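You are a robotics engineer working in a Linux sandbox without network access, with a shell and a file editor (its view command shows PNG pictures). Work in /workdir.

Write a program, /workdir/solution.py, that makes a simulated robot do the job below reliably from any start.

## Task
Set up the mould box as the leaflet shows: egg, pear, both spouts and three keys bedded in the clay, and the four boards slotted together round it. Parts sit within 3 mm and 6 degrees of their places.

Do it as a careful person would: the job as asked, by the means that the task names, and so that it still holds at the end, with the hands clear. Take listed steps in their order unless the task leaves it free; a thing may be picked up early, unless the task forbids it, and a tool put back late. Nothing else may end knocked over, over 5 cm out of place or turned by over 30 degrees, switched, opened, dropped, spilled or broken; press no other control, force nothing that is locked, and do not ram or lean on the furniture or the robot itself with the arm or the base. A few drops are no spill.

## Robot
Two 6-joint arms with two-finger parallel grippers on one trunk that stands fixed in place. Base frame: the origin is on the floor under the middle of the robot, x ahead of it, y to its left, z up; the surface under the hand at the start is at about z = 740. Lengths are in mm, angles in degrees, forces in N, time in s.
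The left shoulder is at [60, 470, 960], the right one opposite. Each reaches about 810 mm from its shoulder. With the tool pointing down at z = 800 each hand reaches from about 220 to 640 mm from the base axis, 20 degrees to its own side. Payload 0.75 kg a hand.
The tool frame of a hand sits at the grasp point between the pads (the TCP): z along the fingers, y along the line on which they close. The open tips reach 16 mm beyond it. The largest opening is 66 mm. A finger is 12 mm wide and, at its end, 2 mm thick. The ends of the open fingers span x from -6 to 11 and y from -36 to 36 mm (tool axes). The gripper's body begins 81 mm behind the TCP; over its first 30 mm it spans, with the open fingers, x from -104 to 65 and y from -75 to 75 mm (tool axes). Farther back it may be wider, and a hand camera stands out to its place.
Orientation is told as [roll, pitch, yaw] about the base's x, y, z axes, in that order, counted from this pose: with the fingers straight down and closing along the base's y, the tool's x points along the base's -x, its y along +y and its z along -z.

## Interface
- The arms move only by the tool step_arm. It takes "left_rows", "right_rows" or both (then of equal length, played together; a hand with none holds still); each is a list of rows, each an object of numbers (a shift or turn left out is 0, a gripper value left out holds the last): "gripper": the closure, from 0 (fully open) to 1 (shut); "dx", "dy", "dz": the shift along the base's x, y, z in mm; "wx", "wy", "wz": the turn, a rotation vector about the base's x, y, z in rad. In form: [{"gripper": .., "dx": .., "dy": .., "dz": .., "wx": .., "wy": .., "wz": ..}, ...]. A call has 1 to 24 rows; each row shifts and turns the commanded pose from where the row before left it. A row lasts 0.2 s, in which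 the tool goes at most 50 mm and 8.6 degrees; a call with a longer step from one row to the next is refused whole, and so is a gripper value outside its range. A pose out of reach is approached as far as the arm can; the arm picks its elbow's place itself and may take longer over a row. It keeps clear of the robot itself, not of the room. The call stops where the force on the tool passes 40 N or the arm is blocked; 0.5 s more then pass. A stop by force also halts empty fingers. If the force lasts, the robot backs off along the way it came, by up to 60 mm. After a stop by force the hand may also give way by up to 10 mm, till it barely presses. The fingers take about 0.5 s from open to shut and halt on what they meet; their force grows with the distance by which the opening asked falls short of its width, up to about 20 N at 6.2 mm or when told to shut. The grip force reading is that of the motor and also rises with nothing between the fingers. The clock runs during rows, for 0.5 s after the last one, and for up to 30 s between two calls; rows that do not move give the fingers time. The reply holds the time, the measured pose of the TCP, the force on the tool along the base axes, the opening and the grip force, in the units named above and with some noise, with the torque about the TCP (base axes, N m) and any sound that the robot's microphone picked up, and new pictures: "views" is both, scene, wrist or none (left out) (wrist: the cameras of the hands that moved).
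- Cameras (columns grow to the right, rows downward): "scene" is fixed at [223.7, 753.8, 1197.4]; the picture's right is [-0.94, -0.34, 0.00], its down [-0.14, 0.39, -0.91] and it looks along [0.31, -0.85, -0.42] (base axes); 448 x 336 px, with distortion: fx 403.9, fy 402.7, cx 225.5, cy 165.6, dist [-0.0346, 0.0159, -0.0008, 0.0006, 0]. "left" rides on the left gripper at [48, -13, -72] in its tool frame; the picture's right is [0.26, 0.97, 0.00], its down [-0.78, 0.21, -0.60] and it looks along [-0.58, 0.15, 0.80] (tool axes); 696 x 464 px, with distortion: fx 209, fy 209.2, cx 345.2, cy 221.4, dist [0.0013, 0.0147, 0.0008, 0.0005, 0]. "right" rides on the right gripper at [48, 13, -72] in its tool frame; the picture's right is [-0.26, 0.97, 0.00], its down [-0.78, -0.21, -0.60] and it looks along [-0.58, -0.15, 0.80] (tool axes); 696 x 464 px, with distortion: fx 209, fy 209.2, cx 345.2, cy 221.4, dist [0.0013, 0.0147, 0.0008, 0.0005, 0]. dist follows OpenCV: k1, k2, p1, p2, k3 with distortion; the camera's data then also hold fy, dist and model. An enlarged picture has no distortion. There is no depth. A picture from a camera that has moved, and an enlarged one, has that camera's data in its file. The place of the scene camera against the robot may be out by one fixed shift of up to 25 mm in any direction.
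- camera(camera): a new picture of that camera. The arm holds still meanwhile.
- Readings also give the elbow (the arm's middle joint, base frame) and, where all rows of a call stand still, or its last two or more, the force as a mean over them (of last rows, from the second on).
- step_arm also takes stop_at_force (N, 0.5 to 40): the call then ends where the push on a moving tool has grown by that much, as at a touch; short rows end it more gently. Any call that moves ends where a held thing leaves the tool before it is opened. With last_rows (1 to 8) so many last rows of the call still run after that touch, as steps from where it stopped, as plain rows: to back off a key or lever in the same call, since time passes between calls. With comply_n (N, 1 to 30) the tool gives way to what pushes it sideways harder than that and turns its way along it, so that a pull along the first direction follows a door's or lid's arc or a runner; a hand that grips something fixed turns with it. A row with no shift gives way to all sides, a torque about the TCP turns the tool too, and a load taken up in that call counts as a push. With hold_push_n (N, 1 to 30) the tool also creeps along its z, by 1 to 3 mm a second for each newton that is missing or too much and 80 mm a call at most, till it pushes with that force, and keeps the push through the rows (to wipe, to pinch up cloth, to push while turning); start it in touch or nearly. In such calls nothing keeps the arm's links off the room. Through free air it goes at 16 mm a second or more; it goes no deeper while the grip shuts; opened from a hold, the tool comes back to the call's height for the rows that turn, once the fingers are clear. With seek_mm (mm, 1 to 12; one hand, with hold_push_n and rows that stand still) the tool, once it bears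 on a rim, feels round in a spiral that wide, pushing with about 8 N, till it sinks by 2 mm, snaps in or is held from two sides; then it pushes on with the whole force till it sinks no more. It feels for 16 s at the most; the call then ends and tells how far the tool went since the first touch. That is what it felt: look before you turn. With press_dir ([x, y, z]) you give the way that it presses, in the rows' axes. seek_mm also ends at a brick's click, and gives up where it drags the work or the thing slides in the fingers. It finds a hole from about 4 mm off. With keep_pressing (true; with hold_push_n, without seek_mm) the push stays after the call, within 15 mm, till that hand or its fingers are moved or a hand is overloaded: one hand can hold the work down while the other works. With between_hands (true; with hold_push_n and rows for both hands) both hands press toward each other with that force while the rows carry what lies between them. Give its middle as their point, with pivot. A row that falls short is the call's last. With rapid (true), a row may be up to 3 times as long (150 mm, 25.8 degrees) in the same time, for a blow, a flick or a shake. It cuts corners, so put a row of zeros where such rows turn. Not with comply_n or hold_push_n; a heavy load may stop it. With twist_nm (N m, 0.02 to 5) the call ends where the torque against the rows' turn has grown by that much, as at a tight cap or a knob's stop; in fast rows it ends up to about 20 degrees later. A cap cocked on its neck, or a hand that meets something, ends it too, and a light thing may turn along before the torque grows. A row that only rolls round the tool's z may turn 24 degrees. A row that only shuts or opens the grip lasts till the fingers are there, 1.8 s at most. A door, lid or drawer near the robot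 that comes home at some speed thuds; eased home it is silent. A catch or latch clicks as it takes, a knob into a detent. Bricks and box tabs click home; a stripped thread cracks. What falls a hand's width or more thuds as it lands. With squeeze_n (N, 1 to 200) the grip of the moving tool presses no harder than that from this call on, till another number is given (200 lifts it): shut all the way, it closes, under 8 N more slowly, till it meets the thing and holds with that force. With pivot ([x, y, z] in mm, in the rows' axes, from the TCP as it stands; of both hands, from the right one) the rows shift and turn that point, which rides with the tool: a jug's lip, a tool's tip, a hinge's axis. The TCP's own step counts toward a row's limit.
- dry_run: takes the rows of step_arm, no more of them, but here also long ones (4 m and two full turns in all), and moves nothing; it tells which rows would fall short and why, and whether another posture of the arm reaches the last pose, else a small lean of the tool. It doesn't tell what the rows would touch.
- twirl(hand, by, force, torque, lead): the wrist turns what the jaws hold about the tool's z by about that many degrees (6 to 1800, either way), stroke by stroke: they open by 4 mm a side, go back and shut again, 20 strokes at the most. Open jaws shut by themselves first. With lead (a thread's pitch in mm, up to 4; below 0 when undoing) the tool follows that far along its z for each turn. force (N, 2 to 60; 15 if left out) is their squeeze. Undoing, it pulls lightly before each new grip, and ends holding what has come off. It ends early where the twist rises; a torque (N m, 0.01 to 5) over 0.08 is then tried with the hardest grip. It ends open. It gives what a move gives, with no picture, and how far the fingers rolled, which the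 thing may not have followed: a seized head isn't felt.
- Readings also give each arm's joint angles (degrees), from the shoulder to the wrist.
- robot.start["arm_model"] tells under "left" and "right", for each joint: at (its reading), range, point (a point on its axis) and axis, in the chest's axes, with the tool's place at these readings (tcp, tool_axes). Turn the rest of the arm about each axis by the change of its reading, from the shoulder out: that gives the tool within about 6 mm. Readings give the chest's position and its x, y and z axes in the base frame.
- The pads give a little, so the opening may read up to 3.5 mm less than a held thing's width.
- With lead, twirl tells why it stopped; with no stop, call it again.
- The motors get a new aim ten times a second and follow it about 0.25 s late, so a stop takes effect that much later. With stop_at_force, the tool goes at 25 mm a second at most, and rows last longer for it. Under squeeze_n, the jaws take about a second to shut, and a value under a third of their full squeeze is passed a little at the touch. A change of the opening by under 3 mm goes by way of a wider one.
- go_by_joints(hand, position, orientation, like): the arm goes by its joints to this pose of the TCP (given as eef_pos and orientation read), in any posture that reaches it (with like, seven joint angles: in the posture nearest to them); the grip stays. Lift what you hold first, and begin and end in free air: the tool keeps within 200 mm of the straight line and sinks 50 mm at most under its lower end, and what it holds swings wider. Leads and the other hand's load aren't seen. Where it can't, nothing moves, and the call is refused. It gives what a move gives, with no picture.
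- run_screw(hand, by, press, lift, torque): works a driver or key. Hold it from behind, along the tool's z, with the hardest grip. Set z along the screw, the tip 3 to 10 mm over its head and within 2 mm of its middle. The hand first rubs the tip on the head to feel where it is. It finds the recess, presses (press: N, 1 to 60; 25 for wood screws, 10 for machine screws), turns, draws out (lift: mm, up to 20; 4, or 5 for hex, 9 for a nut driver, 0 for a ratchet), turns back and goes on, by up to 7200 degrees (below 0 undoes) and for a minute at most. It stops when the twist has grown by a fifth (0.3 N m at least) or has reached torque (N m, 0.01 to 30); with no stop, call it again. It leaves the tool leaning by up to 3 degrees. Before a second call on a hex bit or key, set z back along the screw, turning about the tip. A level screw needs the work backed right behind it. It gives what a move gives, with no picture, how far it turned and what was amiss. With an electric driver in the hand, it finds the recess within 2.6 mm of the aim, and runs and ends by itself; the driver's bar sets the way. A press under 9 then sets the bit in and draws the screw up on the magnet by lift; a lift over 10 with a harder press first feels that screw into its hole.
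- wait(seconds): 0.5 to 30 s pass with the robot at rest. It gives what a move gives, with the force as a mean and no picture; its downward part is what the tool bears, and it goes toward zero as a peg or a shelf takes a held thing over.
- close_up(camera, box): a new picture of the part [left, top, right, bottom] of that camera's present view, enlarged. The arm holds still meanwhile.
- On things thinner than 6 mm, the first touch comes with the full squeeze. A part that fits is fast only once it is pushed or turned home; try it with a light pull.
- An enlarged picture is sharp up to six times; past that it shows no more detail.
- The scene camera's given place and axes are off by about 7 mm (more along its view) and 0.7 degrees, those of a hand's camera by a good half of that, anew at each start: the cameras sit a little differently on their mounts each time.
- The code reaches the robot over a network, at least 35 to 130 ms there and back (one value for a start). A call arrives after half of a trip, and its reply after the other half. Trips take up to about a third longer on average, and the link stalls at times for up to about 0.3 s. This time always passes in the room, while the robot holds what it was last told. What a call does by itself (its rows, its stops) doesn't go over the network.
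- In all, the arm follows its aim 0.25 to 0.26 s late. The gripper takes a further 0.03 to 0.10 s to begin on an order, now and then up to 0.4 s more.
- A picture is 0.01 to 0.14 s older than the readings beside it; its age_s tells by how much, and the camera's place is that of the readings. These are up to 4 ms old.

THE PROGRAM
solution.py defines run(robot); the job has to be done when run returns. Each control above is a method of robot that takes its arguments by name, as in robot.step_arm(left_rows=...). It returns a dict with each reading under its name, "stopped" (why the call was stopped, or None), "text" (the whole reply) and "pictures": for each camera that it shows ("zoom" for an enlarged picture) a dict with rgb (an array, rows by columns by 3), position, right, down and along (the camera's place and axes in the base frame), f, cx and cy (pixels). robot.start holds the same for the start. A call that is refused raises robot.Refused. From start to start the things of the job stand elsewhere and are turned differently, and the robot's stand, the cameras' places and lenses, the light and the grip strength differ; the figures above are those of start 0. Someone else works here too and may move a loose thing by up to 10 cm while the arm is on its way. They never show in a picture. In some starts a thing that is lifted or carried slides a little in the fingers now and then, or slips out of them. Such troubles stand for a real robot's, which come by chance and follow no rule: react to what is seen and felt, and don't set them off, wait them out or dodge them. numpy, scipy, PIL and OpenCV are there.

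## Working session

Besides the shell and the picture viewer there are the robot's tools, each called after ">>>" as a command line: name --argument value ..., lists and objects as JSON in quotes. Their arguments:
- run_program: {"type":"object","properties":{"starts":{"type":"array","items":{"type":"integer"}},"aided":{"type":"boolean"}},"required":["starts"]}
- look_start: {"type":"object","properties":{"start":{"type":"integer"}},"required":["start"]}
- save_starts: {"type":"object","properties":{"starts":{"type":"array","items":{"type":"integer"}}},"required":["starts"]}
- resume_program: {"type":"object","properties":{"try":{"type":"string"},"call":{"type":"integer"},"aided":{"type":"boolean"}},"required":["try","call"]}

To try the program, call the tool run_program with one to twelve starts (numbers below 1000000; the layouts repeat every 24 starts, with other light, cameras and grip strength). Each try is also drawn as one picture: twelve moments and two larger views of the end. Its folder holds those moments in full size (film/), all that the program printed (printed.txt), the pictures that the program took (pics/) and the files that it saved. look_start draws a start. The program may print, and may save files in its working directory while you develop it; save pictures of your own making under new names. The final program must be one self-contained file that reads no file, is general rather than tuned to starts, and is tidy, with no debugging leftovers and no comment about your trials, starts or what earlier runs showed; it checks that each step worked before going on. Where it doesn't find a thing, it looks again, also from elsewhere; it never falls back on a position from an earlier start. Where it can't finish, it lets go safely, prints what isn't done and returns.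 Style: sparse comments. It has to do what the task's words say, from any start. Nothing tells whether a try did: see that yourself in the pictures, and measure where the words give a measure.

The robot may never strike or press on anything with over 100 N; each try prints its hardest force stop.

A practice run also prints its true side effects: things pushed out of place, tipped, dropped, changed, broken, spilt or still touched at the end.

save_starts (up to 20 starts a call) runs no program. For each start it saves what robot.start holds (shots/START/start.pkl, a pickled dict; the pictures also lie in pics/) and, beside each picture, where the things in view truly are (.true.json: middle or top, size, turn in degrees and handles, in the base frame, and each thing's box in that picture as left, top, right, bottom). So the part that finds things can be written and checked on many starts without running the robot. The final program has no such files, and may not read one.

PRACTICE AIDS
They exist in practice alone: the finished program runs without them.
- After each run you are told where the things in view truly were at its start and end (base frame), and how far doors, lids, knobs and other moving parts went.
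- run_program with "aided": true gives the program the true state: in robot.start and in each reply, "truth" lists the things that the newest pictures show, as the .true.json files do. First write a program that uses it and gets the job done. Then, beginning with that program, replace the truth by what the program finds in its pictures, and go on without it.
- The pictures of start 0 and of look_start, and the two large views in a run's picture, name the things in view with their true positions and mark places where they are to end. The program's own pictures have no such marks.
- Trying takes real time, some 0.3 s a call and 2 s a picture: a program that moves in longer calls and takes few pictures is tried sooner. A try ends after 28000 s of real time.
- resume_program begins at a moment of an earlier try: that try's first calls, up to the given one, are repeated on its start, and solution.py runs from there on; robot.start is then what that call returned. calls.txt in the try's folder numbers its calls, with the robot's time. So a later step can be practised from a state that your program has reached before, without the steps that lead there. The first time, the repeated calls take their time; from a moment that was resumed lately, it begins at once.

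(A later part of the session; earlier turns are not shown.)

```bash
cd /workdir; cat dev/p8_world.py; cat dev/x_all.py dev/harness.py dev/build.py
```

```text
# ------------------------------------------------------ what the robot knows

# Where the hands look out from: x, y to the hand's own side, z, and the lean.
LOOKOUTS = ((340, 230, 1030, 0), (500, 230, 1020, 5), (520, 300, 1000, 25), (300, 430, 1000, -10),
            (400, 60, 1030, 10), (280, 150, 1000, -20), (500, 480, 1000, 15))
PARK = (330, 450, 1150, 15)
CLAY_MIDDLE = frame(40 * Z)
STOCK = {"egg": 1, "pear": 1, "spout": 2, "key": 3}


class World:
    def __init__(self, robot):
        self.robot, self.arms = robot, [Arm(robot, hand) for hand in HANDS]
        self.mould, self.rack, self.rack_home, self.filled = None, None, None, [0, 1, 2, 3]
        data = robot.start["pictures"]["scene"]
        self.scene, self.scene_cast, self.scene_known = camera_frame(data), colour_cast(data["rgb"]), False
        self.things, self.fixtures, self.free = [], [PLATFORM], np.zeros(GRID.shape[:2], bool)

    def bodies(self, skip=None):
        held = [arm.held for arm in self.arms]
        return [t.body for t in (self.mould, self.rack, *self.things) if t and t is not skip and t not in held] + self.fixtures

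    def riders(self, base):
        return [t for t in self.things if (t.place if base is self.mould else t.slot) is not None]

    def relocate(self, base, pose):
        for thing in self.riders(base):
            thing.pose = pose @ inv(base.pose) @ thing.pose
        base.pose = pose

    def forget(self, thing):
        """Drop a thing that is no longer where it was seen; with a board in the rack, the whole rack."""
        if thing.slot is not None:
            self.rack = None
        self.things = [t for t in self.things if t is not thing and (self.rack or t.slot is None)]

    def other(self, arm):
        return self.arms[arm is self.arms[0]]

    def post(self, arm, x, y, z, lean):
        return frame((x, y * np.sign(SHOULDER[arm.hand][1]), z), hand_axes(0, lean * DEG))

    def park(self, arm):
        home = self.post(arm, *PARK)
        if norm(arm.target[:3, 3] - home[:3, 3]) > 20:
            arm.travel(home, self.bodies())

    def go(self, arm, T, gap=None):
        other = self.other(arm)
        side, at = np.sign(SHOULDER[other.hand][1]), other.target[:3, 3]
        if side * (at[1] - T[1, 3]) < 330 or side * at[1] < 200 or at[2] < 950:
            self.park(other)
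        arm.travel(T, self.bodies(), gap)

    # Calibration

    def find_fingers(self, arm):
        """Correct the camera's place on the hand by where it sees the open fingers."""
        for lookout in LOOKOUTS:
            view = arm.look_at(apply(arm.pose, 2 * Z), 42)
            view.blockers = []
            fit = best_fit([view], fingers(view.gap), [view.tool @ frame(step) for step in (0 * X, 4 * X, -4 * X, 4 * Z, -4 * Z)],
                           [4, 4, 4, 0.005, 0.005, 0.005], 10)
            if fit.support > 0.6:
                arm.mount = inv(fit.pose) @ view.pose
                return
            self.go(arm, self.post(arm, *lookout))
        raise Trouble(f"the {arm.hand} camera doesn't show its fingers")

    def built(self):
        """The mould with the boards that stand in it."""
        shape = Faceted().include(MOULD, np.eye(4))
        for thing in self.things:
            if thing.kind in BOARDS and thing.place is not None:
                shape.include(thing.shape, inv(self.mould.pose) @ thing.pose)
        return shape

    def fit_mould(self, view, guesses, rough=False):
        blockers = [t.body for t in self.things if t.kind in PARTS or t.place is None]
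        sigma, reach = ([15, 15, 15, 0.05, 0.05, 0.07], 35) if rough else ([3, 3, 3, 0.012, 0.012, 0.015], 8)
        return best_fit([view], self.built(), guesses, sigma, reach, blockers, 40, 2 if rough else 0.7)

    def search_mould(self, view):
        guesses = [pose @ frame(R=rot(Z * turn * np.pi / 2)) for pose in match_pattern([view], MOULD_PATTERN, 1) for turn in range(4)]
        return self.fit_mould(view, guesses, True) if guesses else None

    def solve(self, sightings):
        """The joints' zero errors, and the mould's place on the table, that explain all sightings of it."""
        def adopt(x):
            for arm, part in zip(self.arms, x[3:].reshape(2, 12)):
                arm.offsets, arm.extra = part[:6], nudge(part[6:])
            return flat(*x[:3])

        def misses(x):
            back = inv(adopt(x) @ CLAY_MIDDLE)
            return np.concatenate([weight @ as_six(back @ arm.frame_at(q) @ arm.mount @ seen) for arm, q, seen, weight in sightings]
                                  + [x[3:] / scale[3:]])

        scale = np.r_[20, 20, 0.05, np.tile(np.r_[np.array([1.5, 1, 1.5, 3, 3, 4]) * DEG, 1, 1, 2, [0.5 * DEG] * 3], 2)]
        start = np.r_[self.mould.pose[:2, 3], heading(self.mould.pose[:3, 0]),
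                      np.concatenate([np.r_[arm.offsets, as_six(arm.extra)] for arm in self.arms])]
        self.mould.pose = adopt(least_squares(misses, start, x_scale=scale, loss="soft_l1", f_scale=2.0, max_nfev=15).x)

    def calibrate(self):
        views = []
        for number, lookout in enumerate(LOOKOUTS):
            for arm in self.arms:
                self.go(arm, self.post(arm, *lookout), OPEN)
                if number == 0:
                    self.find_fingers(arm)
                views.append(arm.look())
            guesses = match_pattern(views, MOULD_PATTERN, 1)
            if guesses:
                self.mould = Thing("mould", guesses[0])
                try:
                    return views + self.study_mould()
                except Trouble:
                    self.mould = None
        raise Trouble("the mould was not found")

    def study_mould(self):
        views, sightings, tall = [], [], [(solid((0, 900), (-700, 700), (0, TABLE + 100)), np.eye(4))]
        self.fixtures += tall
        try:
            for arm in self.arms:
                tried, count = [arm.goal], 0
                while count < 5:
                    if len(tried) > count + 4:
                        raise Trouble("the mould doesn't show clearly")
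                    frames, cost = viewpoints(arm, apply(self.mould.pose, 40 * Z), 240, self.bodies())
                    q = inverse(arm.hand, frames)[0]
                    novelty = np.min([norm((q - other) * [2, 2, 2, 1.5, 1.5, 0.5]) for other in tried], 0)
                    choice = (cost - 4 * np.minimum(novelty, 1.3) * (count > 0) + 0.4 * abs(q - arm.goal).max(1)**2
                              + 5 * (novelty < 0.3)).argmin()
                    self.go(arm, frames[choice])
                    tried.append(arm.goal)
                    view = arm.look()
                    fit = self.fit_mould(view, [self.mould.pose], True) if count else None
                    if not fit or fit.support < 0.68:
                        fit = self.search_mould(view)
                    views.append(view)
                    if fit and fit.support > 0.62:
                        if sightings and angle(fit.pose[:3, 0], self.mould.pose[:3, 0]) > 30 * DEG:
                            continue
                        noise = fit.covariance + np.diag(np.r_[[0.7] * 3, [0.2 * DEG] * 3]**2)
                        sightings.append((arm, view.q, inv(view.pose) @ fit.pose @ CLAY_MIDDLE, np.linalg.inv(np.linalg.cholesky(noise))))
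                        if len(sightings) == 1:
                            self.mould.pose = fit.pose
                        self.solve(sightings)
                        count += 1
        finally:
            self.fixtures.pop()
        return views

    # Taking stock

    def level_under(self, view, pixel):
        for height, half in ((CLAY_TOP, (CLAY_X, CLAY_Y)), (SLATE_TOP, (110, 100))):
            if (abs(apply(inv(self.mould.pose), view.on_level(pixel, TABLE + height + 10))[:2]) < half).all():
                return TABLE + height
        return TABLE

    def shows(self, arm, point, radius):
        eye = arm.pose @ arm.mount
        p = apply(inv(eye), point)
        ring = point + radius * np.r_[np.eye(3), -np.eye(3)]
        return (norm(p) < 430 and (abs(p[:2]) < p[2] * np.array([1.1, 0.85])).all() and eye[2, 3] - point[2] > 0.75 * norm(p)
                and not hidden(eye[:3, 3], ring, [(fingers(round(arm.gap)), arm.pose)], 2).any())

    def face(self, point, distance):
        """Bring the handiest camera to look at a point."""
        options = []
        for arm in self.arms:
            for far in (distance, 1.4 * distance):
                frames, cost = viewpoints(arm, point, far, self.bodies())
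                if len(frames) and not arm.held:
                    cost = cost + abs(inverse(arm.hand, frames)[0] - arm.goal).max(1) + (far > distance)
                    options.append((cost.min(), arm, frames[cost.argmin()]))
        if not options:
            raise Trouble("no hand can look there")
        _, arm, T = min(options, key=lambda option: option[0])
        self.go(arm, T, OPEN)
        return arm

    def identify(self, view, kind, point, blockers):
        pixels = [pixel for _, pixel in blobs(view, kind)] or [view.project(point)]
        pixel = min(pixels, key=lambda pixel: norm(pixel - view.project(point)))
        fit = fit_resting(view, kind, pixel, self.level_under(view, pixel), blockers)
        return fit if fit.support > 0.7 and fit.seen > 2.5 * PARTS[kind].size else None

    def lacking(self, kind):
        return STOCK[kind] - sum(thing.kind == kind for thing in self.things)

    def gather_parts(self, views, refuted, least):
        for kind in STOCK:
            clues = []
            for view in views if self.lacking(kind) else ():
                for weight, pixel in blobs(view, kind):
                    point = view.on_level(pixel, self.level_under(view, pixel) + (SPOUT_HIGH if kind == "spout" else RESTS[kind][0][0]))
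                    clues.append((weight, point))
            ranked = [(sum(w for w, other in clues if norm(other - point) < 18) + weight, point) for weight, point in clues]
            for weight, point in sorted(ranked, key=lambda clue: -clue[0]):
                known = [t.pose[:3, 3] for t in self.things if t.kind == kind] + refuted[kind]
                if not self.lacking(kind) or weight < least or any(norm(point - other) < 22 for other in known):
                    continue
                near = [arm for arm in self.arms if self.shows(arm, point, PARTS[kind].size)]
                try:
                    arm = near[0] if near else self.face(point, 300)
                except Trouble:
                    continue
                fit = self.identify(arm.look_at(point, PARTS[kind].size + 22), kind, point, self.bodies())
                if fit and all(norm(fit.pose[:3, 3] - t.pose[:3, 3]) > 14 for t in self.things):
                    self.things.append(Thing(kind, fit.pose))
                    if kind == "spout" and abs(fit.pose[2, 3] - TABLE - SPOUT_HIGH) < 4:
                        self.fixtures.append((SPOUT_STAND, flat(*fit.pose[:2, 3], heading(fit.pose[:3, 2]))))
                else:
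                    refuted[kind].append(point)

    def fit_rack(self, view, guesses):
        """The rack with the boards that should be in it; it looks much the same one slot along, so that is tried too."""
        shape = Faceted().include(RACK, np.eye(4))
        for kind, pose in (RACKED[slot] for slot in self.filled):
            shape.include(BOARDS[kind], pose)
        others = [t.body for t in (self.mould, *self.things) if t.slot is None]
        fit = best_fit([view], shape, [near for pose in guesses for near in around(pose, 14)], [10, 10, 3, 0.01, 0.01, 0.07], 20, others, 70)
        for _ in range(2):
            rivals = [best_fit([view], shape, [fit.pose @ flat(0, y, turn, 0)], [3, 3, 2, 0.01, 0.01, 0.02], 6, others, 70)
                      for y in (-46, 0, 46) for turn in (0, np.pi)]
            fit = max([fit] + rivals, key=lambda fit: fit.seen * (fit.support - 0.4))
        return fit

    def sight_rack(self, guess):
        """Look at the rack from above; true if it is about there."""
        for _ in range(2):
            view = self.face(apply(guess, 50 * Z), 320).look()
            fit = self.fit_rack(view, [guess] + match_pattern([view], rack_pattern(self.filled), 2))
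            guess, moved = flat(*fit.pose[:2, 3], heading(fit.pose[:3, 0])), norm(fit.pose[:2, 3] - guess[:2, 3])
            if moved < 35 or fit.support < 0.4:
                break
        if fit.support < 0.5 or fit.seen < 400:
            return False
        self.rack = Thing("rack", guess)
        self.rack_home = guess if self.rack_home is None else self.rack_home
        self.things = [t for t in self.things if t.slot is None] + [Thing(RACKED[s][0], guess @ RACKED[s][1], s) for s in self.filled]
        return True

    def gather_boards(self, views):
        return self.rack or any(map(self.sight_rack, match_pattern(views, rack_pattern(self.filled), 2)))

    def take_stock(self, earlier=()):
        """Look round till every thing of the job is known."""
        views, refuted = list(earlier), {kind: [] for kind in STOCK}
        for view in views:
            view.refresh()
        for number, lookout in enumerate(LOOKOUTS):
            if not (earlier and number == 0):
                for arm in self.arms:
                    self.go(arm, self.post(arm, *lookout), OPEN)
                    views.append(arm.look())
                self.gather_parts(views, refuted, 0.9 if number < 3 else 0.4 if number < 6 else 0.1)
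                self.gather_boards(views)
                if self.rack and not any(map(self.lacking, STOCK)):
                    break
        for view in views:
            self.free |= from_above(view, "table", 0)[0] > 0.6

    # Close looks

    def spectacle(self, arm):
        return 0.55 * apply(self.mould.pose, 30 * Z) + 0.45 * (arm.pose[:3, 3] - 30 * Z)

    def watch(self, arm):
        """Bring the other hand's camera to where it sees this hand's load from the side, and the mould with it."""
        other, point, bodies = self.other(arm), self.spectacle(arm), self.bodies() + arm.limbs + [arm.held.body]
        if other.watching or other.held:
            return
        found = [viewpoints(other, point, distance, bodies, slant) for distance in (340, 440) for slant in (0.45, 0.9)]
        frames, cost = (np.concatenate(part) for part in zip(*found))
        sights = point - (frames @ other.mount)[:, :3, 3]
        elbow, wrist, tip = arm.joint_points
        spine = np.r_[np.linspace(elbow, wrist, 6), np.linspace(wrist, tip, 5)]
        apart = np.min([norm((frames @ [0, 0, -back, 1])[:, None, :3] - spine).min(1) for back in (0, 100, 200)], 0)
        cost += (12 * (1 - abs(unit(sights) @ arm.pose[:3, 1]))**2 + norm(sights) / 150 + beyond(unit(sights)[:, 2], -0.6, 0.1)
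                 + beyond(-apart, -300, 30) + 0.3 * abs(inverse(other.hand, frames)[0] - other.goal).max(1))
        cost[(apart < 240) | (frames[:, 2, 3] < TABLE + 130)] = np.inf
        if np.isfinite(cost).any():
            other.travel(frames[cost.argmin()], bodies, OPEN)
            other.watching = True
            self.detail = log("watch", cost.min(), apart[cost.argmin()], sights[cost.argmin()], tool(frames[cost.argmin()]))

    def from_aside(self, arm, mould):
        """The watching hand's picture, or else the fixed camera's, placed so that the mould has this pose; none if it's hidden."""
        other = self.other(arm)
        if other.watching:
            picture, limbs = other.look_at(self.spectacle(arm), 135), arm.limbs
        else:
            data = enlarge(self.robot, "scene", self.scene, apply(mould, 55 * Z), 85 if self.scene_known else 130)
            picture, limbs = Picture(data, self.scene, self.scene_cast), arm.limbs + other.limbs
        own, rough = picture.blockers, not (other.watching or self.scene_known)
        picture.blockers = own + limbs
        fit = self.fit_mould(picture, around(mould, 20 if rough else 4), rough)
        if fit.support < 0.6 or fit.seen < 350:
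            return []
        move = mould @ inv(fit.pose)
        picture.pose, picture.blockers = move @ picture.pose, [(shape, move @ pose) for shape, pose in own] + limbs
        if not other.watching:
            self.scene, self.scene_known = picture.pose, True
        return [picture]

    def sight_mould(self, view):
        """The mould's pose as this view has it."""
        fit = self.fit_mould(view, around(self.mould.pose, 4))
        if fit.support < 0.6:
            fit = max([fit, self.fit_mould(view, around(self.mould.pose, 25), True), self.search_mould(view) or fit],
                      key=lambda fit: fit.support)
        if fit.support < 0.55 or fit.seen < 150:
            raise Trouble("the mould doesn't show clearly")
        self.relocate(self.mould, flat(*apply(fit.pose, 40 * Z)[:2], heading(fit.pose[:3, 0])))
        return fit.pose

    def fit_held(self, arm, views):
        """Update how the hand holds its thing: much as it was taken, unless it shows to have slid."""
        thing, tool = arm.held, arm.pose
        about = tool @ frame((PAD_X, 0, TIP - 3))
        sigma = [1.5, 0.5, 1.5, 0.012, 0.02, 0.012] if thing.kind in BOARDS else [2, 0.5, 2, 0.012, 0.03, 0.05]
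        loose = [5, 0.5, 5, 0.012, 0.1, 0.012] if thing.kind in BOARDS else [3, 0.7, 3, 0.05, 0.12, 0.12]
        if thing.kind == "key":
            sigma[3:] = 0.006, 0.008, 0.02
        best = Fit(views, thing.shape, tool @ inv(arm.taken), sigma, 5, self.bodies(), about)
        for x, z, pitch in ((0, 0, 0), (0, 0, 0.2), (0, 0, -0.2), (0, 5, 0), (5, 0, 0), (-5, 0, 0), (0, 0, 0.45), (0, 0, -0.45)):
            if best.support < 0.8:
                start = about @ nudge(np.array([x, 0, z, 0, pitch, 0])) @ inv(about) @ tool @ inv(arm.grasp)
                fit = Fit(views, thing.shape, start, loose, 10, self.bodies(), about)
                if fit.support > best.support + 0.06:
                    best, arm.taken = fit, inv(fit.pose) @ tool
        if best.support < 0.45:
            raise Trouble(f"the {thing.kind} doesn't show in the hand")
        thing.pose, arm.grasp = best.pose, inv(best.pose) @ tool
        return best

    def refit(self, arm, thing):
        """Look again at a thing that is to be picked up."""
        others = self.bodies(thing)
        if thing.kind in BOARDS:
            guesses = around(thing.pose, 6) + around(thing.pose, 14)[1:]
            fit = best_fit([arm.look()], thing.shape, guesses, [3, 2, 0.5, 0.02, 0.005, 0.02], 8, others, enough=0.75)
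            fit = fit if fit.support > 0.5 else None
        else:
            view = arm.look_at(thing.pose[:3, 3], thing.shape.size + 22)
            fit = self.identify(view, thing.kind, thing.pose[:3, 3], others)
            if not fit or fit.support < 0.9:
                local = Fit([view], thing.shape, thing.pose, [3, 3, 3, 0.08, 0.08, 1e-3], 6, others)
                fit = local if local.support > (fit.support if fit else 0.7) else fit
        if not fit:
            self.forget(thing)
            raise Trouble(f"the {thing.kind} is not where it was")
        pose = nearest_turn(thing.kind, fit.pose, thing.pose)
        if thing.slot is not None:
            rack = pose @ inv(RACKED[thing.slot][1])
            self.relocate(self.rack, flat(*rack[:2, 3], heading(rack[:3, 0])))
        thing.pose = pose
        self.detail = log("refit support", fit.support, fit.seen)


def run(robot):
    job = begin(robot); t0 = _time.process_time()
    try:
        if not STATE:
            job.take_stock(job.calibrate())
            job.mould_home = job.mould.pose
            checkpoint(job, "a")
        if not job.riders(job.mould):
            job.persist(job.draw_mould, tries=3)
        if not job.occupant(7):
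            job.persist(job.complete, 7, tries=3)
            checkpoint(job, "b")
            job.persist(job.draw_rack, tries=3)
        job.persist(job.complete, 11, tries=3)
        checkpoint(job, "z")
        job.persist(lambda: job.restore(job.rack, job.rack_home), tries=3)
        job.persist(job.restore, job.mould, job.mould_home, tries=3)
        for arm in job.arms: job.park(arm)
        print("DONE")
    except (Enough, Trouble) as e: print("gave up:", e)
    finally:
        print(ROBOT.n, ROBOT.t, ROBOT.pics, "cpu", round(_time.process_time() - t0)); finish()


# ======================= development only
import pickle, os, io, time as _time
np.set_printoptions(precision=1, suppress=True, linewidth=200)
LOG = open("log.txt", "w", buffering=1)
class Counting:
    def __init__(s, robot): s.r, s.n, s.t, s.start, s.Refused, s.last = robot, 0, 0., robot.start, robot.Refused, robot.start; s.pics = 0
    def __getattr__(s, name):
        f = getattr(s.r, name)
        def call(**k):
            s.n += 1
            r = f(**k); s.t = r.get("time_s", s.t) or s.t; s.last = r; s.pics += len(r.get("pictures") or {})
            for t in r.get("truth") or []: TRUTH[t["name"]] = [u for u in r["truth"] if u["name"] == t["name"]]
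            return r
        return call
ROBOT = None; TRUTH = {}
def log(*a):
    print("%3d %5.0f" % (ROBOT.n, ROBOT.t), *[("%.2f" % v if isinstance(v, (float, np.floating)) else v) for v in a], file=LOG)
def six(T): return as_six(T) / [1, 1, 1, DEG, DEG, DEG]
def overlay(name, P, fits, text=""):
    im = P.rgb[..., ::-1].clip(0, 255).astype("u1").copy()
    for f in fits:
        if f is not None and hasattr(f, "detail"):
            for uv, g in zip(P.project(f.detail[0]), f.detail[1]):
                if abs(uv).max() < 3000: cv2.circle(im, (int(uv[0] * 4), int(uv[1] * 4)), 5, (255, 60, 0) if g > .2 else (0, 0, 255), -1, cv2.LINE_AA, 2)
    t = "%d %s %s" % (ROBOT.n, name, text + " ".join("%.2f" % f.support for f in fits if f is not None))
    cv2.putText(im, t, (5, 24), 0, .8, (0, 0, 0), 4); cv2.putText(im, t, (5, 24), 0, .8, (0, 255, 255), 2)
    cv2.imwrite("o%03d_%s.jpg" % (ROBOT.n, name), im, [cv2.IMWRITE_JPEG_QUALITY, 80])
def spy(cls, name, after):
    f = getattr(cls, name)
    def g(self, *a, **k):
        r = f(self, *a, **k); after(self, r, *a, **k); return r
    setattr(cls, name, g)
def _s(self, r, view, *a, **k):
    if r: overlay("mould", view, [r]); log("mould", view.arm.hand if hasattr(view, "arm") else "scene", r.support, r.seen, six(inv(self.mould.pose @ CLAY_MIDDLE) @ r.pose @ CLAY_MIDDLE))
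spy(World, "fit_mould", _s)
def _s(self, r, view, *a, **k): overlay("rack", view, [r]); log("rack", r.support, r.seen, six(r.pose))
spy(World, "fit_rack", _s)
def _s(self, r, arm): log("mount", arm.hand, six(arm.mount))
spy(World, "find_fingers", _s)
def _s(self, r): log("calibrated", six(self.mould.pose), *[(a.offsets / DEG, six(a.extra)) for a in self.arms])
spy(World, "study_mould", _s)
_fr = fit_resting
def fit_resting(view, kind, *a):
    r = _fr(view, kind, *a); overlay(kind, view, [r]); log("part", kind, r.support, r.seen, r.pose[:3, 3], heading(r.pose[:3, 2]) / DEG, np.arcsin(r.pose[2, 2].clip(-1, 1)) / DEG); return r
MOVES = []
def _s(self, r, path, **k): MOVES.append((ROBOT.n, self.hand, self.aim, self.q, self.goal, self.way, self.trim, self.force, self.moment))
spy(Arm, "follow", _s)
def _s(self, r, T, onward, *a):
    ms = [m for m in MOVES[-4:] if np.allclose(m[4], self.goal)]
    log("arrive", r, *[self.frame_at(m[3])[:3, 3] - T[:3, 3] for m in ms], "way", self.way, "trim", np.round(self.trim / DEG, 2).tolist())
spy(Arm, "arrive", _s)
def _s(self, r, arm, views):
    for i, v in enumerate(views): overlay("held%d" % i, v, [r])
    one = Fit(views[:1], arm.held.shape, r.pose, [2, 2, 2, .05, .05, .05], 3, self.bodies())
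    G = inv(arm.grasp); log("held", arm.held.kind, len(views), r.support, r.seen, "gap", arm.gap, "at", G[:3, 3], "axis", np.round(G[:3, 2], 3).tolist(), "shift", r.shift / [1, 1, 1, DEG, DEG, DEG], "one", one.pose[:3, 3] - r.pose[:3, 3], angle(one.pose[:3, 2], r.pose[:3, 2]) / DEG)
    keep("held", arm.held.kind, views, r.pose, self)
spy(World, "fit_held", _s)
KEPT = []
def against_truth(kind, pose, mould):
    name = {"long": "long board", "short": "short board", "key": "mould key", "spout": "pouring spout", "egg": "clay egg", "pear": "clay pear"}[kind]
    if name in TRUTH and "mould board" in TRUTH:
        m = TRUTH["mould board"][0]; M = flat(*m["centre"][:2], m["yaw"] * DEG); mine = apply(inv(mould), pose[:3, 3])
        t = min(TRUTH[name], key=lambda t: norm(apply(inv(M), t["centre"]) - mine))
        log("  truth: est-true", mine - apply(inv(M), t["centre"]), "est", mine, "tilt", t["tilt"])
LAST = {}
spy(World, "sight_mould", lambda self, r, view: LAST.update(mould=r))
def keep(what, kind, views, pose, w):
    if len(views) > 1: against_truth(kind, pose, LAST["mould"])
    KEPT.append((what, kind, ROBOT.n, [(cv2.imencode(".png", v.rgb.clip(0, 255).astype("u1"))[1], v.focal, v.centre, v.pose, v.cast, getattr(v, "gap", None), getattr(v, "tool", None), [(a.pose, round(a.gap)) for a in w.arms if not a.watching]) for v in views], pose, w.mould.pose, [(t.kind, t.pose, t.place) for t in w.things]))
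def _s(self, r, arm, thing): log("refit", thing.kind, thing.pose[:3, 3])
spy(World, "refit", _s)
def tool(T): return "at %s lean %.0f to %.0f camx %.0f" % (T[:3, 3], np.arccos(-T[2, 2]) / DEG, heading(T[:3, 2]) / DEG, heading(T[:3, 0]) / DEG)
def _s(self, r, index): log("=== plan", index, r[1].kind, r[0].hand, "cost", self.detail, len(r[3][0]), tool(r[2]))
spy(Job, "plan", _s)
def _s(self, r, arm, poses, onward): log("delivery station", r[0], "of", len(poses), "raised", r[2], tool(poses[r[0]] @ r[1] @ arm.grasp))
spy(Job, "delivery", _s)
_lower = Job.lower
def lower(self, arm, stages, *a):
    k = len(MOVES); miss = getattr(self, "detail", None); r = _lower(self, arm, stages, *a); M = self.mould.pose[:3, :3]
    log("lower", r, "miss", miss, *[(arm.frame_at(m[3])[:3, 3] - arm.frame_at(m[4])[:3, 3]) @ M for m in MOVES[k:]], "F", arm.force); self.detail = None
    return r
Job.lower = lower
_slide = Arm.slide
def slide(self, T):
    k = len(MOVES); log("slide", self.hand, tool(self.pose), "to", T[:3, 3], "gap", self.gap)
    try: _slide(self, T)
    finally: log("slid", *[(self.frame_at(m[3])[:3, 3] - self.frame_at(m[4])[:3, 3], m[7]) for m in MOVES[k:]], "gap", self.gap)
Arm.slide = slide
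def hook(self, thing, fit, views, shift, turn):
    for i, v in enumerate(views): overlay("set%d_%d" % (i, thing.place), v, [fit])
    log("set", thing.place, thing.kind, thing.seated, fit.support, "off", shift, "turn", turn / DEG, len(views)); keep("set", thing.kind, views, fit.pose, self)
Job.detail_hook = hook
_advance = Job.advance
def advance(self, index):
    if not self.occupant(index) and not os.path.exists("state_%d.pkl" % index): checkpoint(self, index)
    return _advance(self, index)
Job.advance = advance
class Pk(pickle.Pickler):
    def persistent_id(s, o):
        if o is ROBOT: return "ROBOT"
        if isinstance(o, (Faceted, Turned)):
            for k, v in [*SHAPES.items(), ("stand", SPOUT_STAND), ("platform", PLATFORM[0])]:
                if o is v: return "shape " + k
        if isinstance(o, type) and o.__name__ in ("Job", "Arm", "Thing"): return "class " + o.__name__
class Upk(pickle.Unpickler):
    def persistent_load(s, k):
        return ROBOT if k == "ROBOT" else globals()[k[6:]] if k[:5] == "class" else {**SHAPES, "stand": SPOUT_STAND, "platform": PLATFORM[0]}[k[6:]]
def checkpoint(job, name):
    job.detail = None
    with open("state_%s.pkl" % name, "wb") as f: Pk(f).dump((job, ROBOT.n))
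    log("checkpoint", name)
def finish():
    pickle.dump(KEPT, open("kept.pkl", "wb")); pickle.dump(MOVES, open("moves.pkl", "wb"))
STATE = None
class Enough(Exception): pass
COUNT = [0, 5]
def troubled(error):
    log("TROUBLE", error); COUNT[0] += 1
    if COUNT[0] >= COUNT[1]: raise Enough(str(error))
def begin(robot):
    global ROBOT
    import base64, zlib
    ROBOT = Counting(robot)
    if STATE:
        ROBOT.start = {"pictures": pickle.loads(zlib.decompress(base64.b64decode(LENSES)))}
        job, ROBOT.n = Upk(io.BytesIO(zlib.decompress(base64.b64decode(STATE)))).load()
    else:
        job = Job(ROBOT)
    pickle.dump({c: {**p, "rgb": 0 * p["rgb"]} for c, p in ROBOT.start["pictures"].items()}, open("lenses.pkl", "wb"))
    return job
import sys,os,base64,pickle,zlib
PARTS='p1_math p2a_colour p2_shapes p3_fit p4_things p5_plan p6_arm p7_find p8_world p9_job'.split()
s=''.join(open(f'/workdir/dev/{p}.py').read() for p in PARTS)
args=[a for a in sys.argv[1:] if ':' not in a]; res=[a for a in sys.argv[1:] if ':' in a]
if args:
    s+=open('/workdir/dev/harness.py').read()
    if res:
        d,k=res[0].split(':'); d='/workdir/runs/'+d; n=int(d.split('start')[1].split('_')[0])
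        if os.path.exists(d+'/lenses.pkl'): L=open(d+'/lenses.pkl','rb').read()
        else:
            P=pickle.load(open(f'/workdir/shots/{n}/start.pkl','rb'))['pictures']
            L=pickle.dumps({c:{**p,'rgb':0*p['rgb']} for c,p in P.items()})
        enc=lambda b: repr(base64.b64encode(zlib.compress(b)))
        s+=f"STATE = {enc(open(f'{d}/state_{k}.pkl','rb').read())}\nLENSES = {enc(L)}\n"
        print([l.split()[0] for l in open(d+'/log.txt') if l.split()[2:]==['checkpoint',k]])
    s+=''.join(open(f'/workdir/dev/{p}.py').read() for p in args)
else:
    s=''.join(l for l in s.splitlines(True) if 'self.detail' not in l)
compile(s,'solution.py','exec'); open('/workdir/solution.py','w').write(s); print(len(s.splitlines()),'lines')
```

```bash
cd /workdir; cat dev/p5_plan.py dev/p6_arm.py
```

```text
# ------------------------------------------------------------------- planning

LONGEST = 598.0
# Where a thing is pinched: the place on its axis, its width there, and how far the tips reach past it.
PINCH = {"egg": (5.0, 40, 5.0), "pear": (12.0, 42, 5.0), "spout": (1.0, 22, 1.5), "key": (0.5, 19, 2.5),
         "long": (40.0, THICK, 20.0), "short": (40.0, THICK, 20.0)}
# How far a thing goes straight down into its place.
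STROKE = {"egg": 20, "pear": 20, "spout": 15, "key": 20, "long": 45, "short": 85}


def beyond(value, start, scale):
    return (np.maximum(value - start, 0) / scale)**2


def lifted(frames, height):
    frames = np.array(frames)
    frames[..., 2, 3] += height
    return frames


def strain(hand, frames):
    """How awkward these tool frames are for the arm; infinite where it can't take them."""
    q, span = inverse(hand, frames)
    room = np.minimum(q - JOINT_LOW, JOINT_HIGH - q).min(-1)
    cost = (beyond(span, 550, 25) + beyond(-q[..., 4], -35 * DEG, 12 * DEG) + beyond(q[..., 4], 100 * DEG, 8 * DEG)
            + beyond(abs(q[..., 3]), 60 * DEG, 30 * DEG) + beyond(-room, -12 * DEG, 7 * DEG))
    return np.where((span < LONGEST) & (room > 0) & (q[..., 4] > 15 * DEG) & (abs(q[..., 3]) < 115 * DEG), cost, np.inf)


def clearance(frames, points, bodies, floor=TABLE):
    """For each frame, the least room between its points (with their margins) and the bodies."""
    room = np.zeros(len(frames))
    for i in range(0, len(frames), 200):
        part = frames[i:i + 200]
        placed = points[:, :3] @ part[:, :3, :3].transpose(0, 2, 1) + part[:, None, :3, 3]
        found = placed[..., 2] - floor
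        for shape, pose in bodies:
            box = apply(pose, shape.tips)
            near = ((placed > box.min(0) - 35) & (placed < box.max(0) + 35)).all(-1)
            if near.any():
                found[near] = np.minimum(found[near], shape.distance(apply(inv(pose), placed[near])))
        room[i:i + 200] = (found - points[:, 3]).min(1)
    return room


def pinch(point, depth, pitch, flip):
    """The tool at a point of a thing, closing along its y and tipped by pitch from its -z."""
    return frame(point, rot(Y * pitch) @ rot(Z * flip) @ np.diag([-1.0, 1, -1])) @ frame((-PAD_X, 0, depth - TIP))


@functools.cache
def grasps(kind):
    """The ways to hold a thing, as tool frames in its own, and what speaks against each."""
    z, _, depth = PINCH[kind]
    if kind in BOARDS:
        ways = [((x, 0, z - depth), 0, pitch, beyond(abs(x), 0, 22))
                for x in range(-48, 49, 12) for pitch in np.arange(-56, 57, 7)]
    elif kind == "key":
        ways = [((0, 0, z), depth, pitch, 0) for pitch in np.arange(0, 106, 5)]
    else:
        ways = [((0, 0, z), depth, pitch, 0) for pitch in np.arange(20, 161, 7)]
    frames = np.array([pinch(point, reach, pitch * DEG, flip) for point, reach, pitch, _ in ways for flip in (0, np.pi)])
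    costs = np.repeat([way[3] for way in ways], 2)
    free = clearance(frames, HOUSING_POINTS, [(SHAPES[kind], np.eye(4))], -999) > 0
    return frames[free], costs[free]


@functools.cache
def turns(kind, step=8):
    """The turns that leave a thing as it was."""
    return np.array([frame(R=rot(Z * a * DEG)) for a in range(0, 360, 180 if kind in BOARDS else step)])


def nearest_turn(kind, pose, like):
    options = pose @ turns(kind, 1)
    return options[(options[:, :3, :3] * like[:3, :3]).sum((1, 2)).argmax()]


def backed(T, distance):
    return T @ frame(-distance * Z)


def rate(hand, kind, frames, bodies, placing):
    """The cost of taking or leaving a thing with the tool at these frames, and how much higher the fingers must stay."""
    shape, frames = frames.shape[:-2], frames.reshape(-1, 4, 4)
    lean = np.arccos(np.clip(-frames[:, 2, 2], -1, 1))
    sight = np.arcsin(frames[:, 2, :3] @ unit(LENS - [PAD_X, 0, 10]))
    cost = beyond(lean, 0, 35 * DEG) + beyond(lean, 42 * DEG, 8 * DEG) + beyond(-sight, -50 * DEG, 18 * DEG if placing else 35 * DEG)
    cost[lean > 62 * DEG] = np.inf
    live = np.isfinite(cost)
    stroke = STROKE[kind] if placing else 30
    cost[live] += np.maximum(strain(hand, frames[live]), strain(hand, lifted(frames[live], stroke)))
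    live, width = np.isfinite(cost), PINCH[kind][1]
    room = clearance(frames[live], HOUSING_POINTS, bodies)
    cost[live] += np.where(room > -3, beyond(-room, -8, 6), np.inf)
    live, raised = np.flatnonzero(np.isfinite(cost)), np.zeros(len(cost))
    points = np.r_[finger_points(width), finger_points(width + (6 if placing else 14))]
    best = np.full(len(live), np.inf)
    for height in range(0, 1 if kind in BOARDS else 5 if kind == "key" else 15 if placing else 7, 2):
        shortfall = (height / (6 if placing else 2))**2
        still = np.flatnonzero(best > shortfall)
        room = clearance(lifted(frames[live[still]], height), points, bodies)
        here = shortfall + np.where(room > -1, beyond(-room, -2, 1.5) if placing else beyond(-room, -5, 2.5), np.inf)
        raised[live[still[here < best[still]]]] = np.clip(height - room, 0, height)[here < best[still]]
        best[still] = np.minimum(best[still], here)
    cost[live] += best
    return cost.reshape(shape), raised.reshape(shape)


def rate_grasps(hand, kind, pose, bodies, placing):
    """For each grasp of a thing at this pose, its least cost and the tool's frame for that."""
    frames = pose @ turns(kind)[None] @ grasps(kind)[0][:, None]
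    cost, raised = rate(hand, kind, frames, bodies, placing)
    return cost.min(1) + grasps(kind)[1] / 2, lifted(frames, raised)[np.arange(len(frames)), cost.argmin(1)]


# --------------------------------------------------------------------- an arm

# How far each soft joint trails its command, and how far it gives to each newton metre.
STICK = np.array([0.25, 0.75, 0.42, 0.1, 0.1, 0.28]) * DEG
GIVE = np.array([0, 0.12, 0.2, 0.3, 0.45, 0]) * DEG


def droop(hand, q):
    T, axes, points = forward(hand, q)
    weights = ((1, 7.8, 0.3 * points[1] + 0.7 * points[2]), (2, 7.4, (points[2] + points[4]) / 2), (4, 9.8, apply(T, -110 * Z)))
    return GIVE * sum((np.arange(6) <= last) * (np.cross(axes, points - at) @ Z) * weight / 1000 for last, weight, at in weights)


def camera_frame(data):
    u, _, v = np.linalg.svd(np.c_[data["right"], data["down"], data["along"]])
    return frame(data["position"], u @ v)


def stride(A, B, shift, turn):
    return max(norm(B[:3, 3] - A[:3, 3]) / shift, norm(rotvec(A[:3, :3].T @ B[:3, :3])) / turn)


def enlarge(robot, camera, pose, point, radius):
    """An enlarged picture of a ball of this radius."""
    data = robot.start["pictures"][camera]
    size, p = np.array(data["rgb"].shape[1::-1]), apply(inv(pose), point)
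    half = np.clip(data["f"] * radius * norm(p) / max(p[2], 1)**2, size[1] / 12, size[1] / 2) * size / size[1]
    middle = np.clip(p[:2] / max(p[2], 1) * data["f"] + [data["cx"], data["cy"]], half, size - half)
    return robot.close_up(camera=camera, box=np.round(np.r_[middle - half, middle + half]).astype(int).tolist())["pictures"]["zoom"]


class View(Picture):
    """A picture from a hand's camera, placed by that arm's calibration."""

    def __init__(self, arm, data):
        super().__init__(data, None, arm.cast)
        self.arm, self.gap, self.q = arm, round(arm.gap), arm.q
        self.refresh()

    def refresh(self):
        self.tool = self.arm.frame_at(self.q)
        self.pose, self.blockers = self.tool @ self.arm.mount, [(fingers(self.gap), self.tool)]


class Arm:
    """Joint values are as the motors read them; frames are where the tool truly is."""

    def __init__(self, robot, hand):
        self.robot, self.hand = robot, hand
        self.offsets, self.extra, self.trim, self.way = np.zeros(6), np.eye(4), np.zeros(6), np.zeros(6)
        self.held, self.grasp, self.taken, self.closure, self.samples, self.watching = None, None, None, 0.0, 0, False
        self.read(robot.start)
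        self.lose_track()
        data = robot.start["pictures"][hand]
        self.mount = inv(forward(hand, self.q)[0]) @ camera_frame(data)
        self.cast = colour_cast(data["rgb"])

    def read(self, reply):
        R = Rotation.from_euler("xyz", reply[self.hand + "_orientation"], degrees=True).as_matrix() @ hand_axes(0)
        self.q = inverse(self.hand, frame(reply[self.hand + "_eef_pos"], R))[0]
        self.gap, self.angles = reply[self.hand + "_finger_gap"], reply[self.hand + "_joint angles"]
        self.force = np.array(reply[self.hand + "_ft_force"]); self.moment = np.array(reply[self.hand + "_moment"]); self.detail = 0
        if self.held:
            self.held.pose = self.pose @ inv(self.grasp)

    def lose_track(self):
        self.goal, self.unsure = self.q, True
        self.aim = self.command(self.q)

    def frame_at(self, q):
        return forward(self.hand, q + self.offsets)[0] @ self.extra

    def joints(self, T):
        q, span = inverse(self.hand, T @ inv(self.extra))
        if span > LONGEST + 5 or (q < JOINT_LOW - 4 * DEG).any() or (q > JOINT_HIGH + 4 * DEG).any():
            raise Trouble(f"a pose is out of the {self.hand} arm's reach")
        return q - self.offsets

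    @property
    def pose(self):
        return self.frame_at(self.q)

    @property
    def target(self):
        return self.frame_at(self.goal)

    @property
    def joint_points(self):
        """Elbow, wrist and grasp point."""
        return np.r_[forward(self.hand, self.q + self.offsets)[2][[2, 4]], [self.pose[:3, 3]]]

    @property
    def limbs(self):
        elbow, wrist, _ = self.joint_points
        return [(FOREARM_SHAPE, frame(elbow, turn_onto(Z, wrist - elbow))), (HOUSING_SHAPE, self.pose), (fingers(round(self.gap)), self.pose)]

    def command(self, q):
        return forward(self.hand, q - droop(self.hand, q) + self.way * STICK + self.trim)[0]

    def send(self, rows, **options):
        for i in range(0, len(rows), 24):
            reply = self.robot.step_arm(**{self.hand + "_rows": rows[i:i + 24]}, **options)
            self.read(reply)
            if reply["stopped"]:
                self.lose_track()
                raise Trouble(f"the {self.hand} arm stopped: {reply['stopped']}")

    def follow(self, path, hold=1, gap=None):
        """One row for each set of joints, with the joints' lag made up for."""
        rows = []
        for q in path:
            self.way = np.clip(self.way + (q - self.goal) / (0.1 * STICK), -1, 1)
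            aim = self.command(q)
            count = int(stride(self.aim, aim, 48, 8.3 * DEG)) + 1
            step = np.r_[aim[:3, 3] - self.aim[:3, 3], rotvec(aim[:3, :3] @ self.aim[:3, :3].T)] / count
            rows += [dict(zip(("dx", "dy", "dz", "wx", "wy", "wz"), step.tolist())) for _ in range(count)]
            self.goal, self.aim = q, aim
        if gap is not None:
            rows[0]["gripper"] = self.closure = float(np.clip(1 - gap / OPEN, 0, 1))
        self.send(rows + [{"dx": 0.0}] * hold)

    def grip(self, gap, steps=1):
        closure = float(np.clip(1 - gap / OPEN, 0, 1))
        self.send([{"gripper": c} for c in np.linspace(self.closure, closure, steps + 1)[1:].tolist()])
        self.closure = closure

    def straight(self, *frames, step=8.0):
        path, start = [], self.target
        for end in frames:
            count = int(stride(start, end, step, step / 300)) + 1
            path += [self.joints(blend(start, end, (i + 1) / count)) for i in range(count)]
            start = end
        return path

    def move(self, *frames, step=8.0, **options):
        self.follow(self.straight(*frames, step=step), **options)

    def arrive(self, T, onward, tolerance=1.0, tries=3):
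        """Come to T with each joint already going the way that leads on by `onward`; repeat till it is met."""
        goal = self.joints(T)
        ahead = goal - self.joints(shifted(T, -unit(onward)))
        way = np.where(abs(ahead) > 0.004 * STICK, np.sign(ahead), np.where(self.way < 0, -1, 1))
        start = goal - way * np.maximum(abs(ahead) * 8, 0.6 * STICK + 0.15 * DEG)
        for _ in range(tries):
            self.follow([(self.goal + start) / 2, start, start, *np.linspace(start, goal, 5)[1:]])
            miss = self.pose[:3, 3] - T[:3, 3]
            along = miss @ unit(onward)
            if norm(miss) > 11:
                raise Trouble(f"something is in the {self.hand} hand's way")
            if norm(miss - along * unit(onward)) < tolerance and abs(along) < 2 * tolerance \
                    and stride(self.pose, T, np.inf, 0.8 * DEG) < tolerance:
                return True
            self.learn()
        return False

    def learn(self):
        """Each move ends a little off at random, so the misses are averaged."""
        self.samples += 1
        self.trim = np.clip(self.trim + max(1.4 / (self.samples + 1), 0.35) * (self.goal - self.q), -2 * DEG, 2 * DEG)

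    def slide(self, T):
        """Go to T against a load, making up for what the arm gives."""
        start = self.target
        count = int(stride(start, T, 18, 1)) + 1
        for i in [*range(1, count + 1), count]:
            self.move(blend(start, T, i / count), step=3)
            if norm(self.pose[:3, 3] - self.target[:3, 3]) > 25:
                raise Trouble("something is in the way")
            self.learn()

    def raised(self, q, height):
        T = lifted(self.frame_at(q), height)
        wrist = apply(T, -HAND * Z) - SHOULDER[self.hand]
        found = inverse(self.hand, shifted(T, -unit(wrist) * max(norm(wrist) - LONGEST + 6, 0)) @ inv(self.extra))[0] - self.offsets
        if found[4] > 12 * DEG and abs(found - q)[[3, 5]].max() < 35 * DEG and abs(found[5]) < JOINT_HIGH[5] + 3 * DEG:
            return found
        return q - height / 500 * np.eye(6)[1]

    def travel(self, T, bodies, gap=None):
        """Go to T by the lowest way that keeps the hand and its load off the bodies."""
        goal = self.joints(T)
        points = np.r_[HOUSING_POINTS, finger_points(round(max(self.gap, gap or 0)))]
        if self.held:
            shape = self.held.shape
            load = shape.edges[::6, :3] if self.held.kind in BOARDS else shape.tips[::3]
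            points = np.r_[points, with_margin(apply(inv(self.grasp), load), 0)]
        best = None
        for up, down in sorted(itertools.product((0, 35, 70, 110, 160), repeat=2), key=sum):
            stops = [self.goal, self.raised(self.goal, up), self.raised(goal, down), goal]
            path = np.concatenate([np.linspace(a, b, count, endpoint=False) for a, b, count in zip(stops, stops[1:], (5, 30, 5))] + [[goal]])
            frames = np.array([self.frame_at(q) for q in path])
            length = np.r_[0, np.cumsum([stride(a, b, 1, 0.25 * DEG) + 1e-6 for a, b in zip(frames, frames[1:])])]
            room = clearance(frames, points, bodies)
            wanted = np.minimum(25, np.minimum(room[0] - 2 + 0.15 * length, room[-1] - 2 + 0.15 * (length[-1] - length)))
            if best is None or (room - wanted).min() > best[0]:
                best = (room - wanted).min(), path, length
            if best[0] >= 0:
                break
        if best[0] < -12:
            raise Trouble(f"no clear way for the {self.hand} hand")
        _, path, length = best
        count = int(length[-1] / 27) + 3
        t = np.arange(1, count + 1) / count
        marks = length[-1] * (t - 0.07 * np.sin(2 * np.pi * t))
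        self.trim, self.samples, self.watching = np.zeros(6), 0, False
        self.follow(np.array([np.interp(marks, length, column) for column in path.T]).T, gap=gap)
        if self.unsure and room[-1] > 30:
            self.synchronise()
        self.learn()

    def synchronise(self):
        """Rows only tell changes; this makes the commanded pose known again."""
        euler = Rotation.from_matrix(self.aim[:3, :3] @ hand_axes(0)).as_euler("xyz", degrees=True)
        try:
            self.read(self.robot.go_by_joints(hand=self.hand, position=self.aim[:3, 3].tolist(),
                                              orientation=euler.tolist(), like=list(self.angles)))
            self.unsure = False
        except self.robot.Refused:
            pass

    def look(self):
        return View(self, self.robot.camera(camera=self.hand)["pictures"][self.hand])

    def look_at(self, point, radius):
        return View(self, enlarge(self.robot, self.hand, self.pose @ self.mount, point, radius))
```

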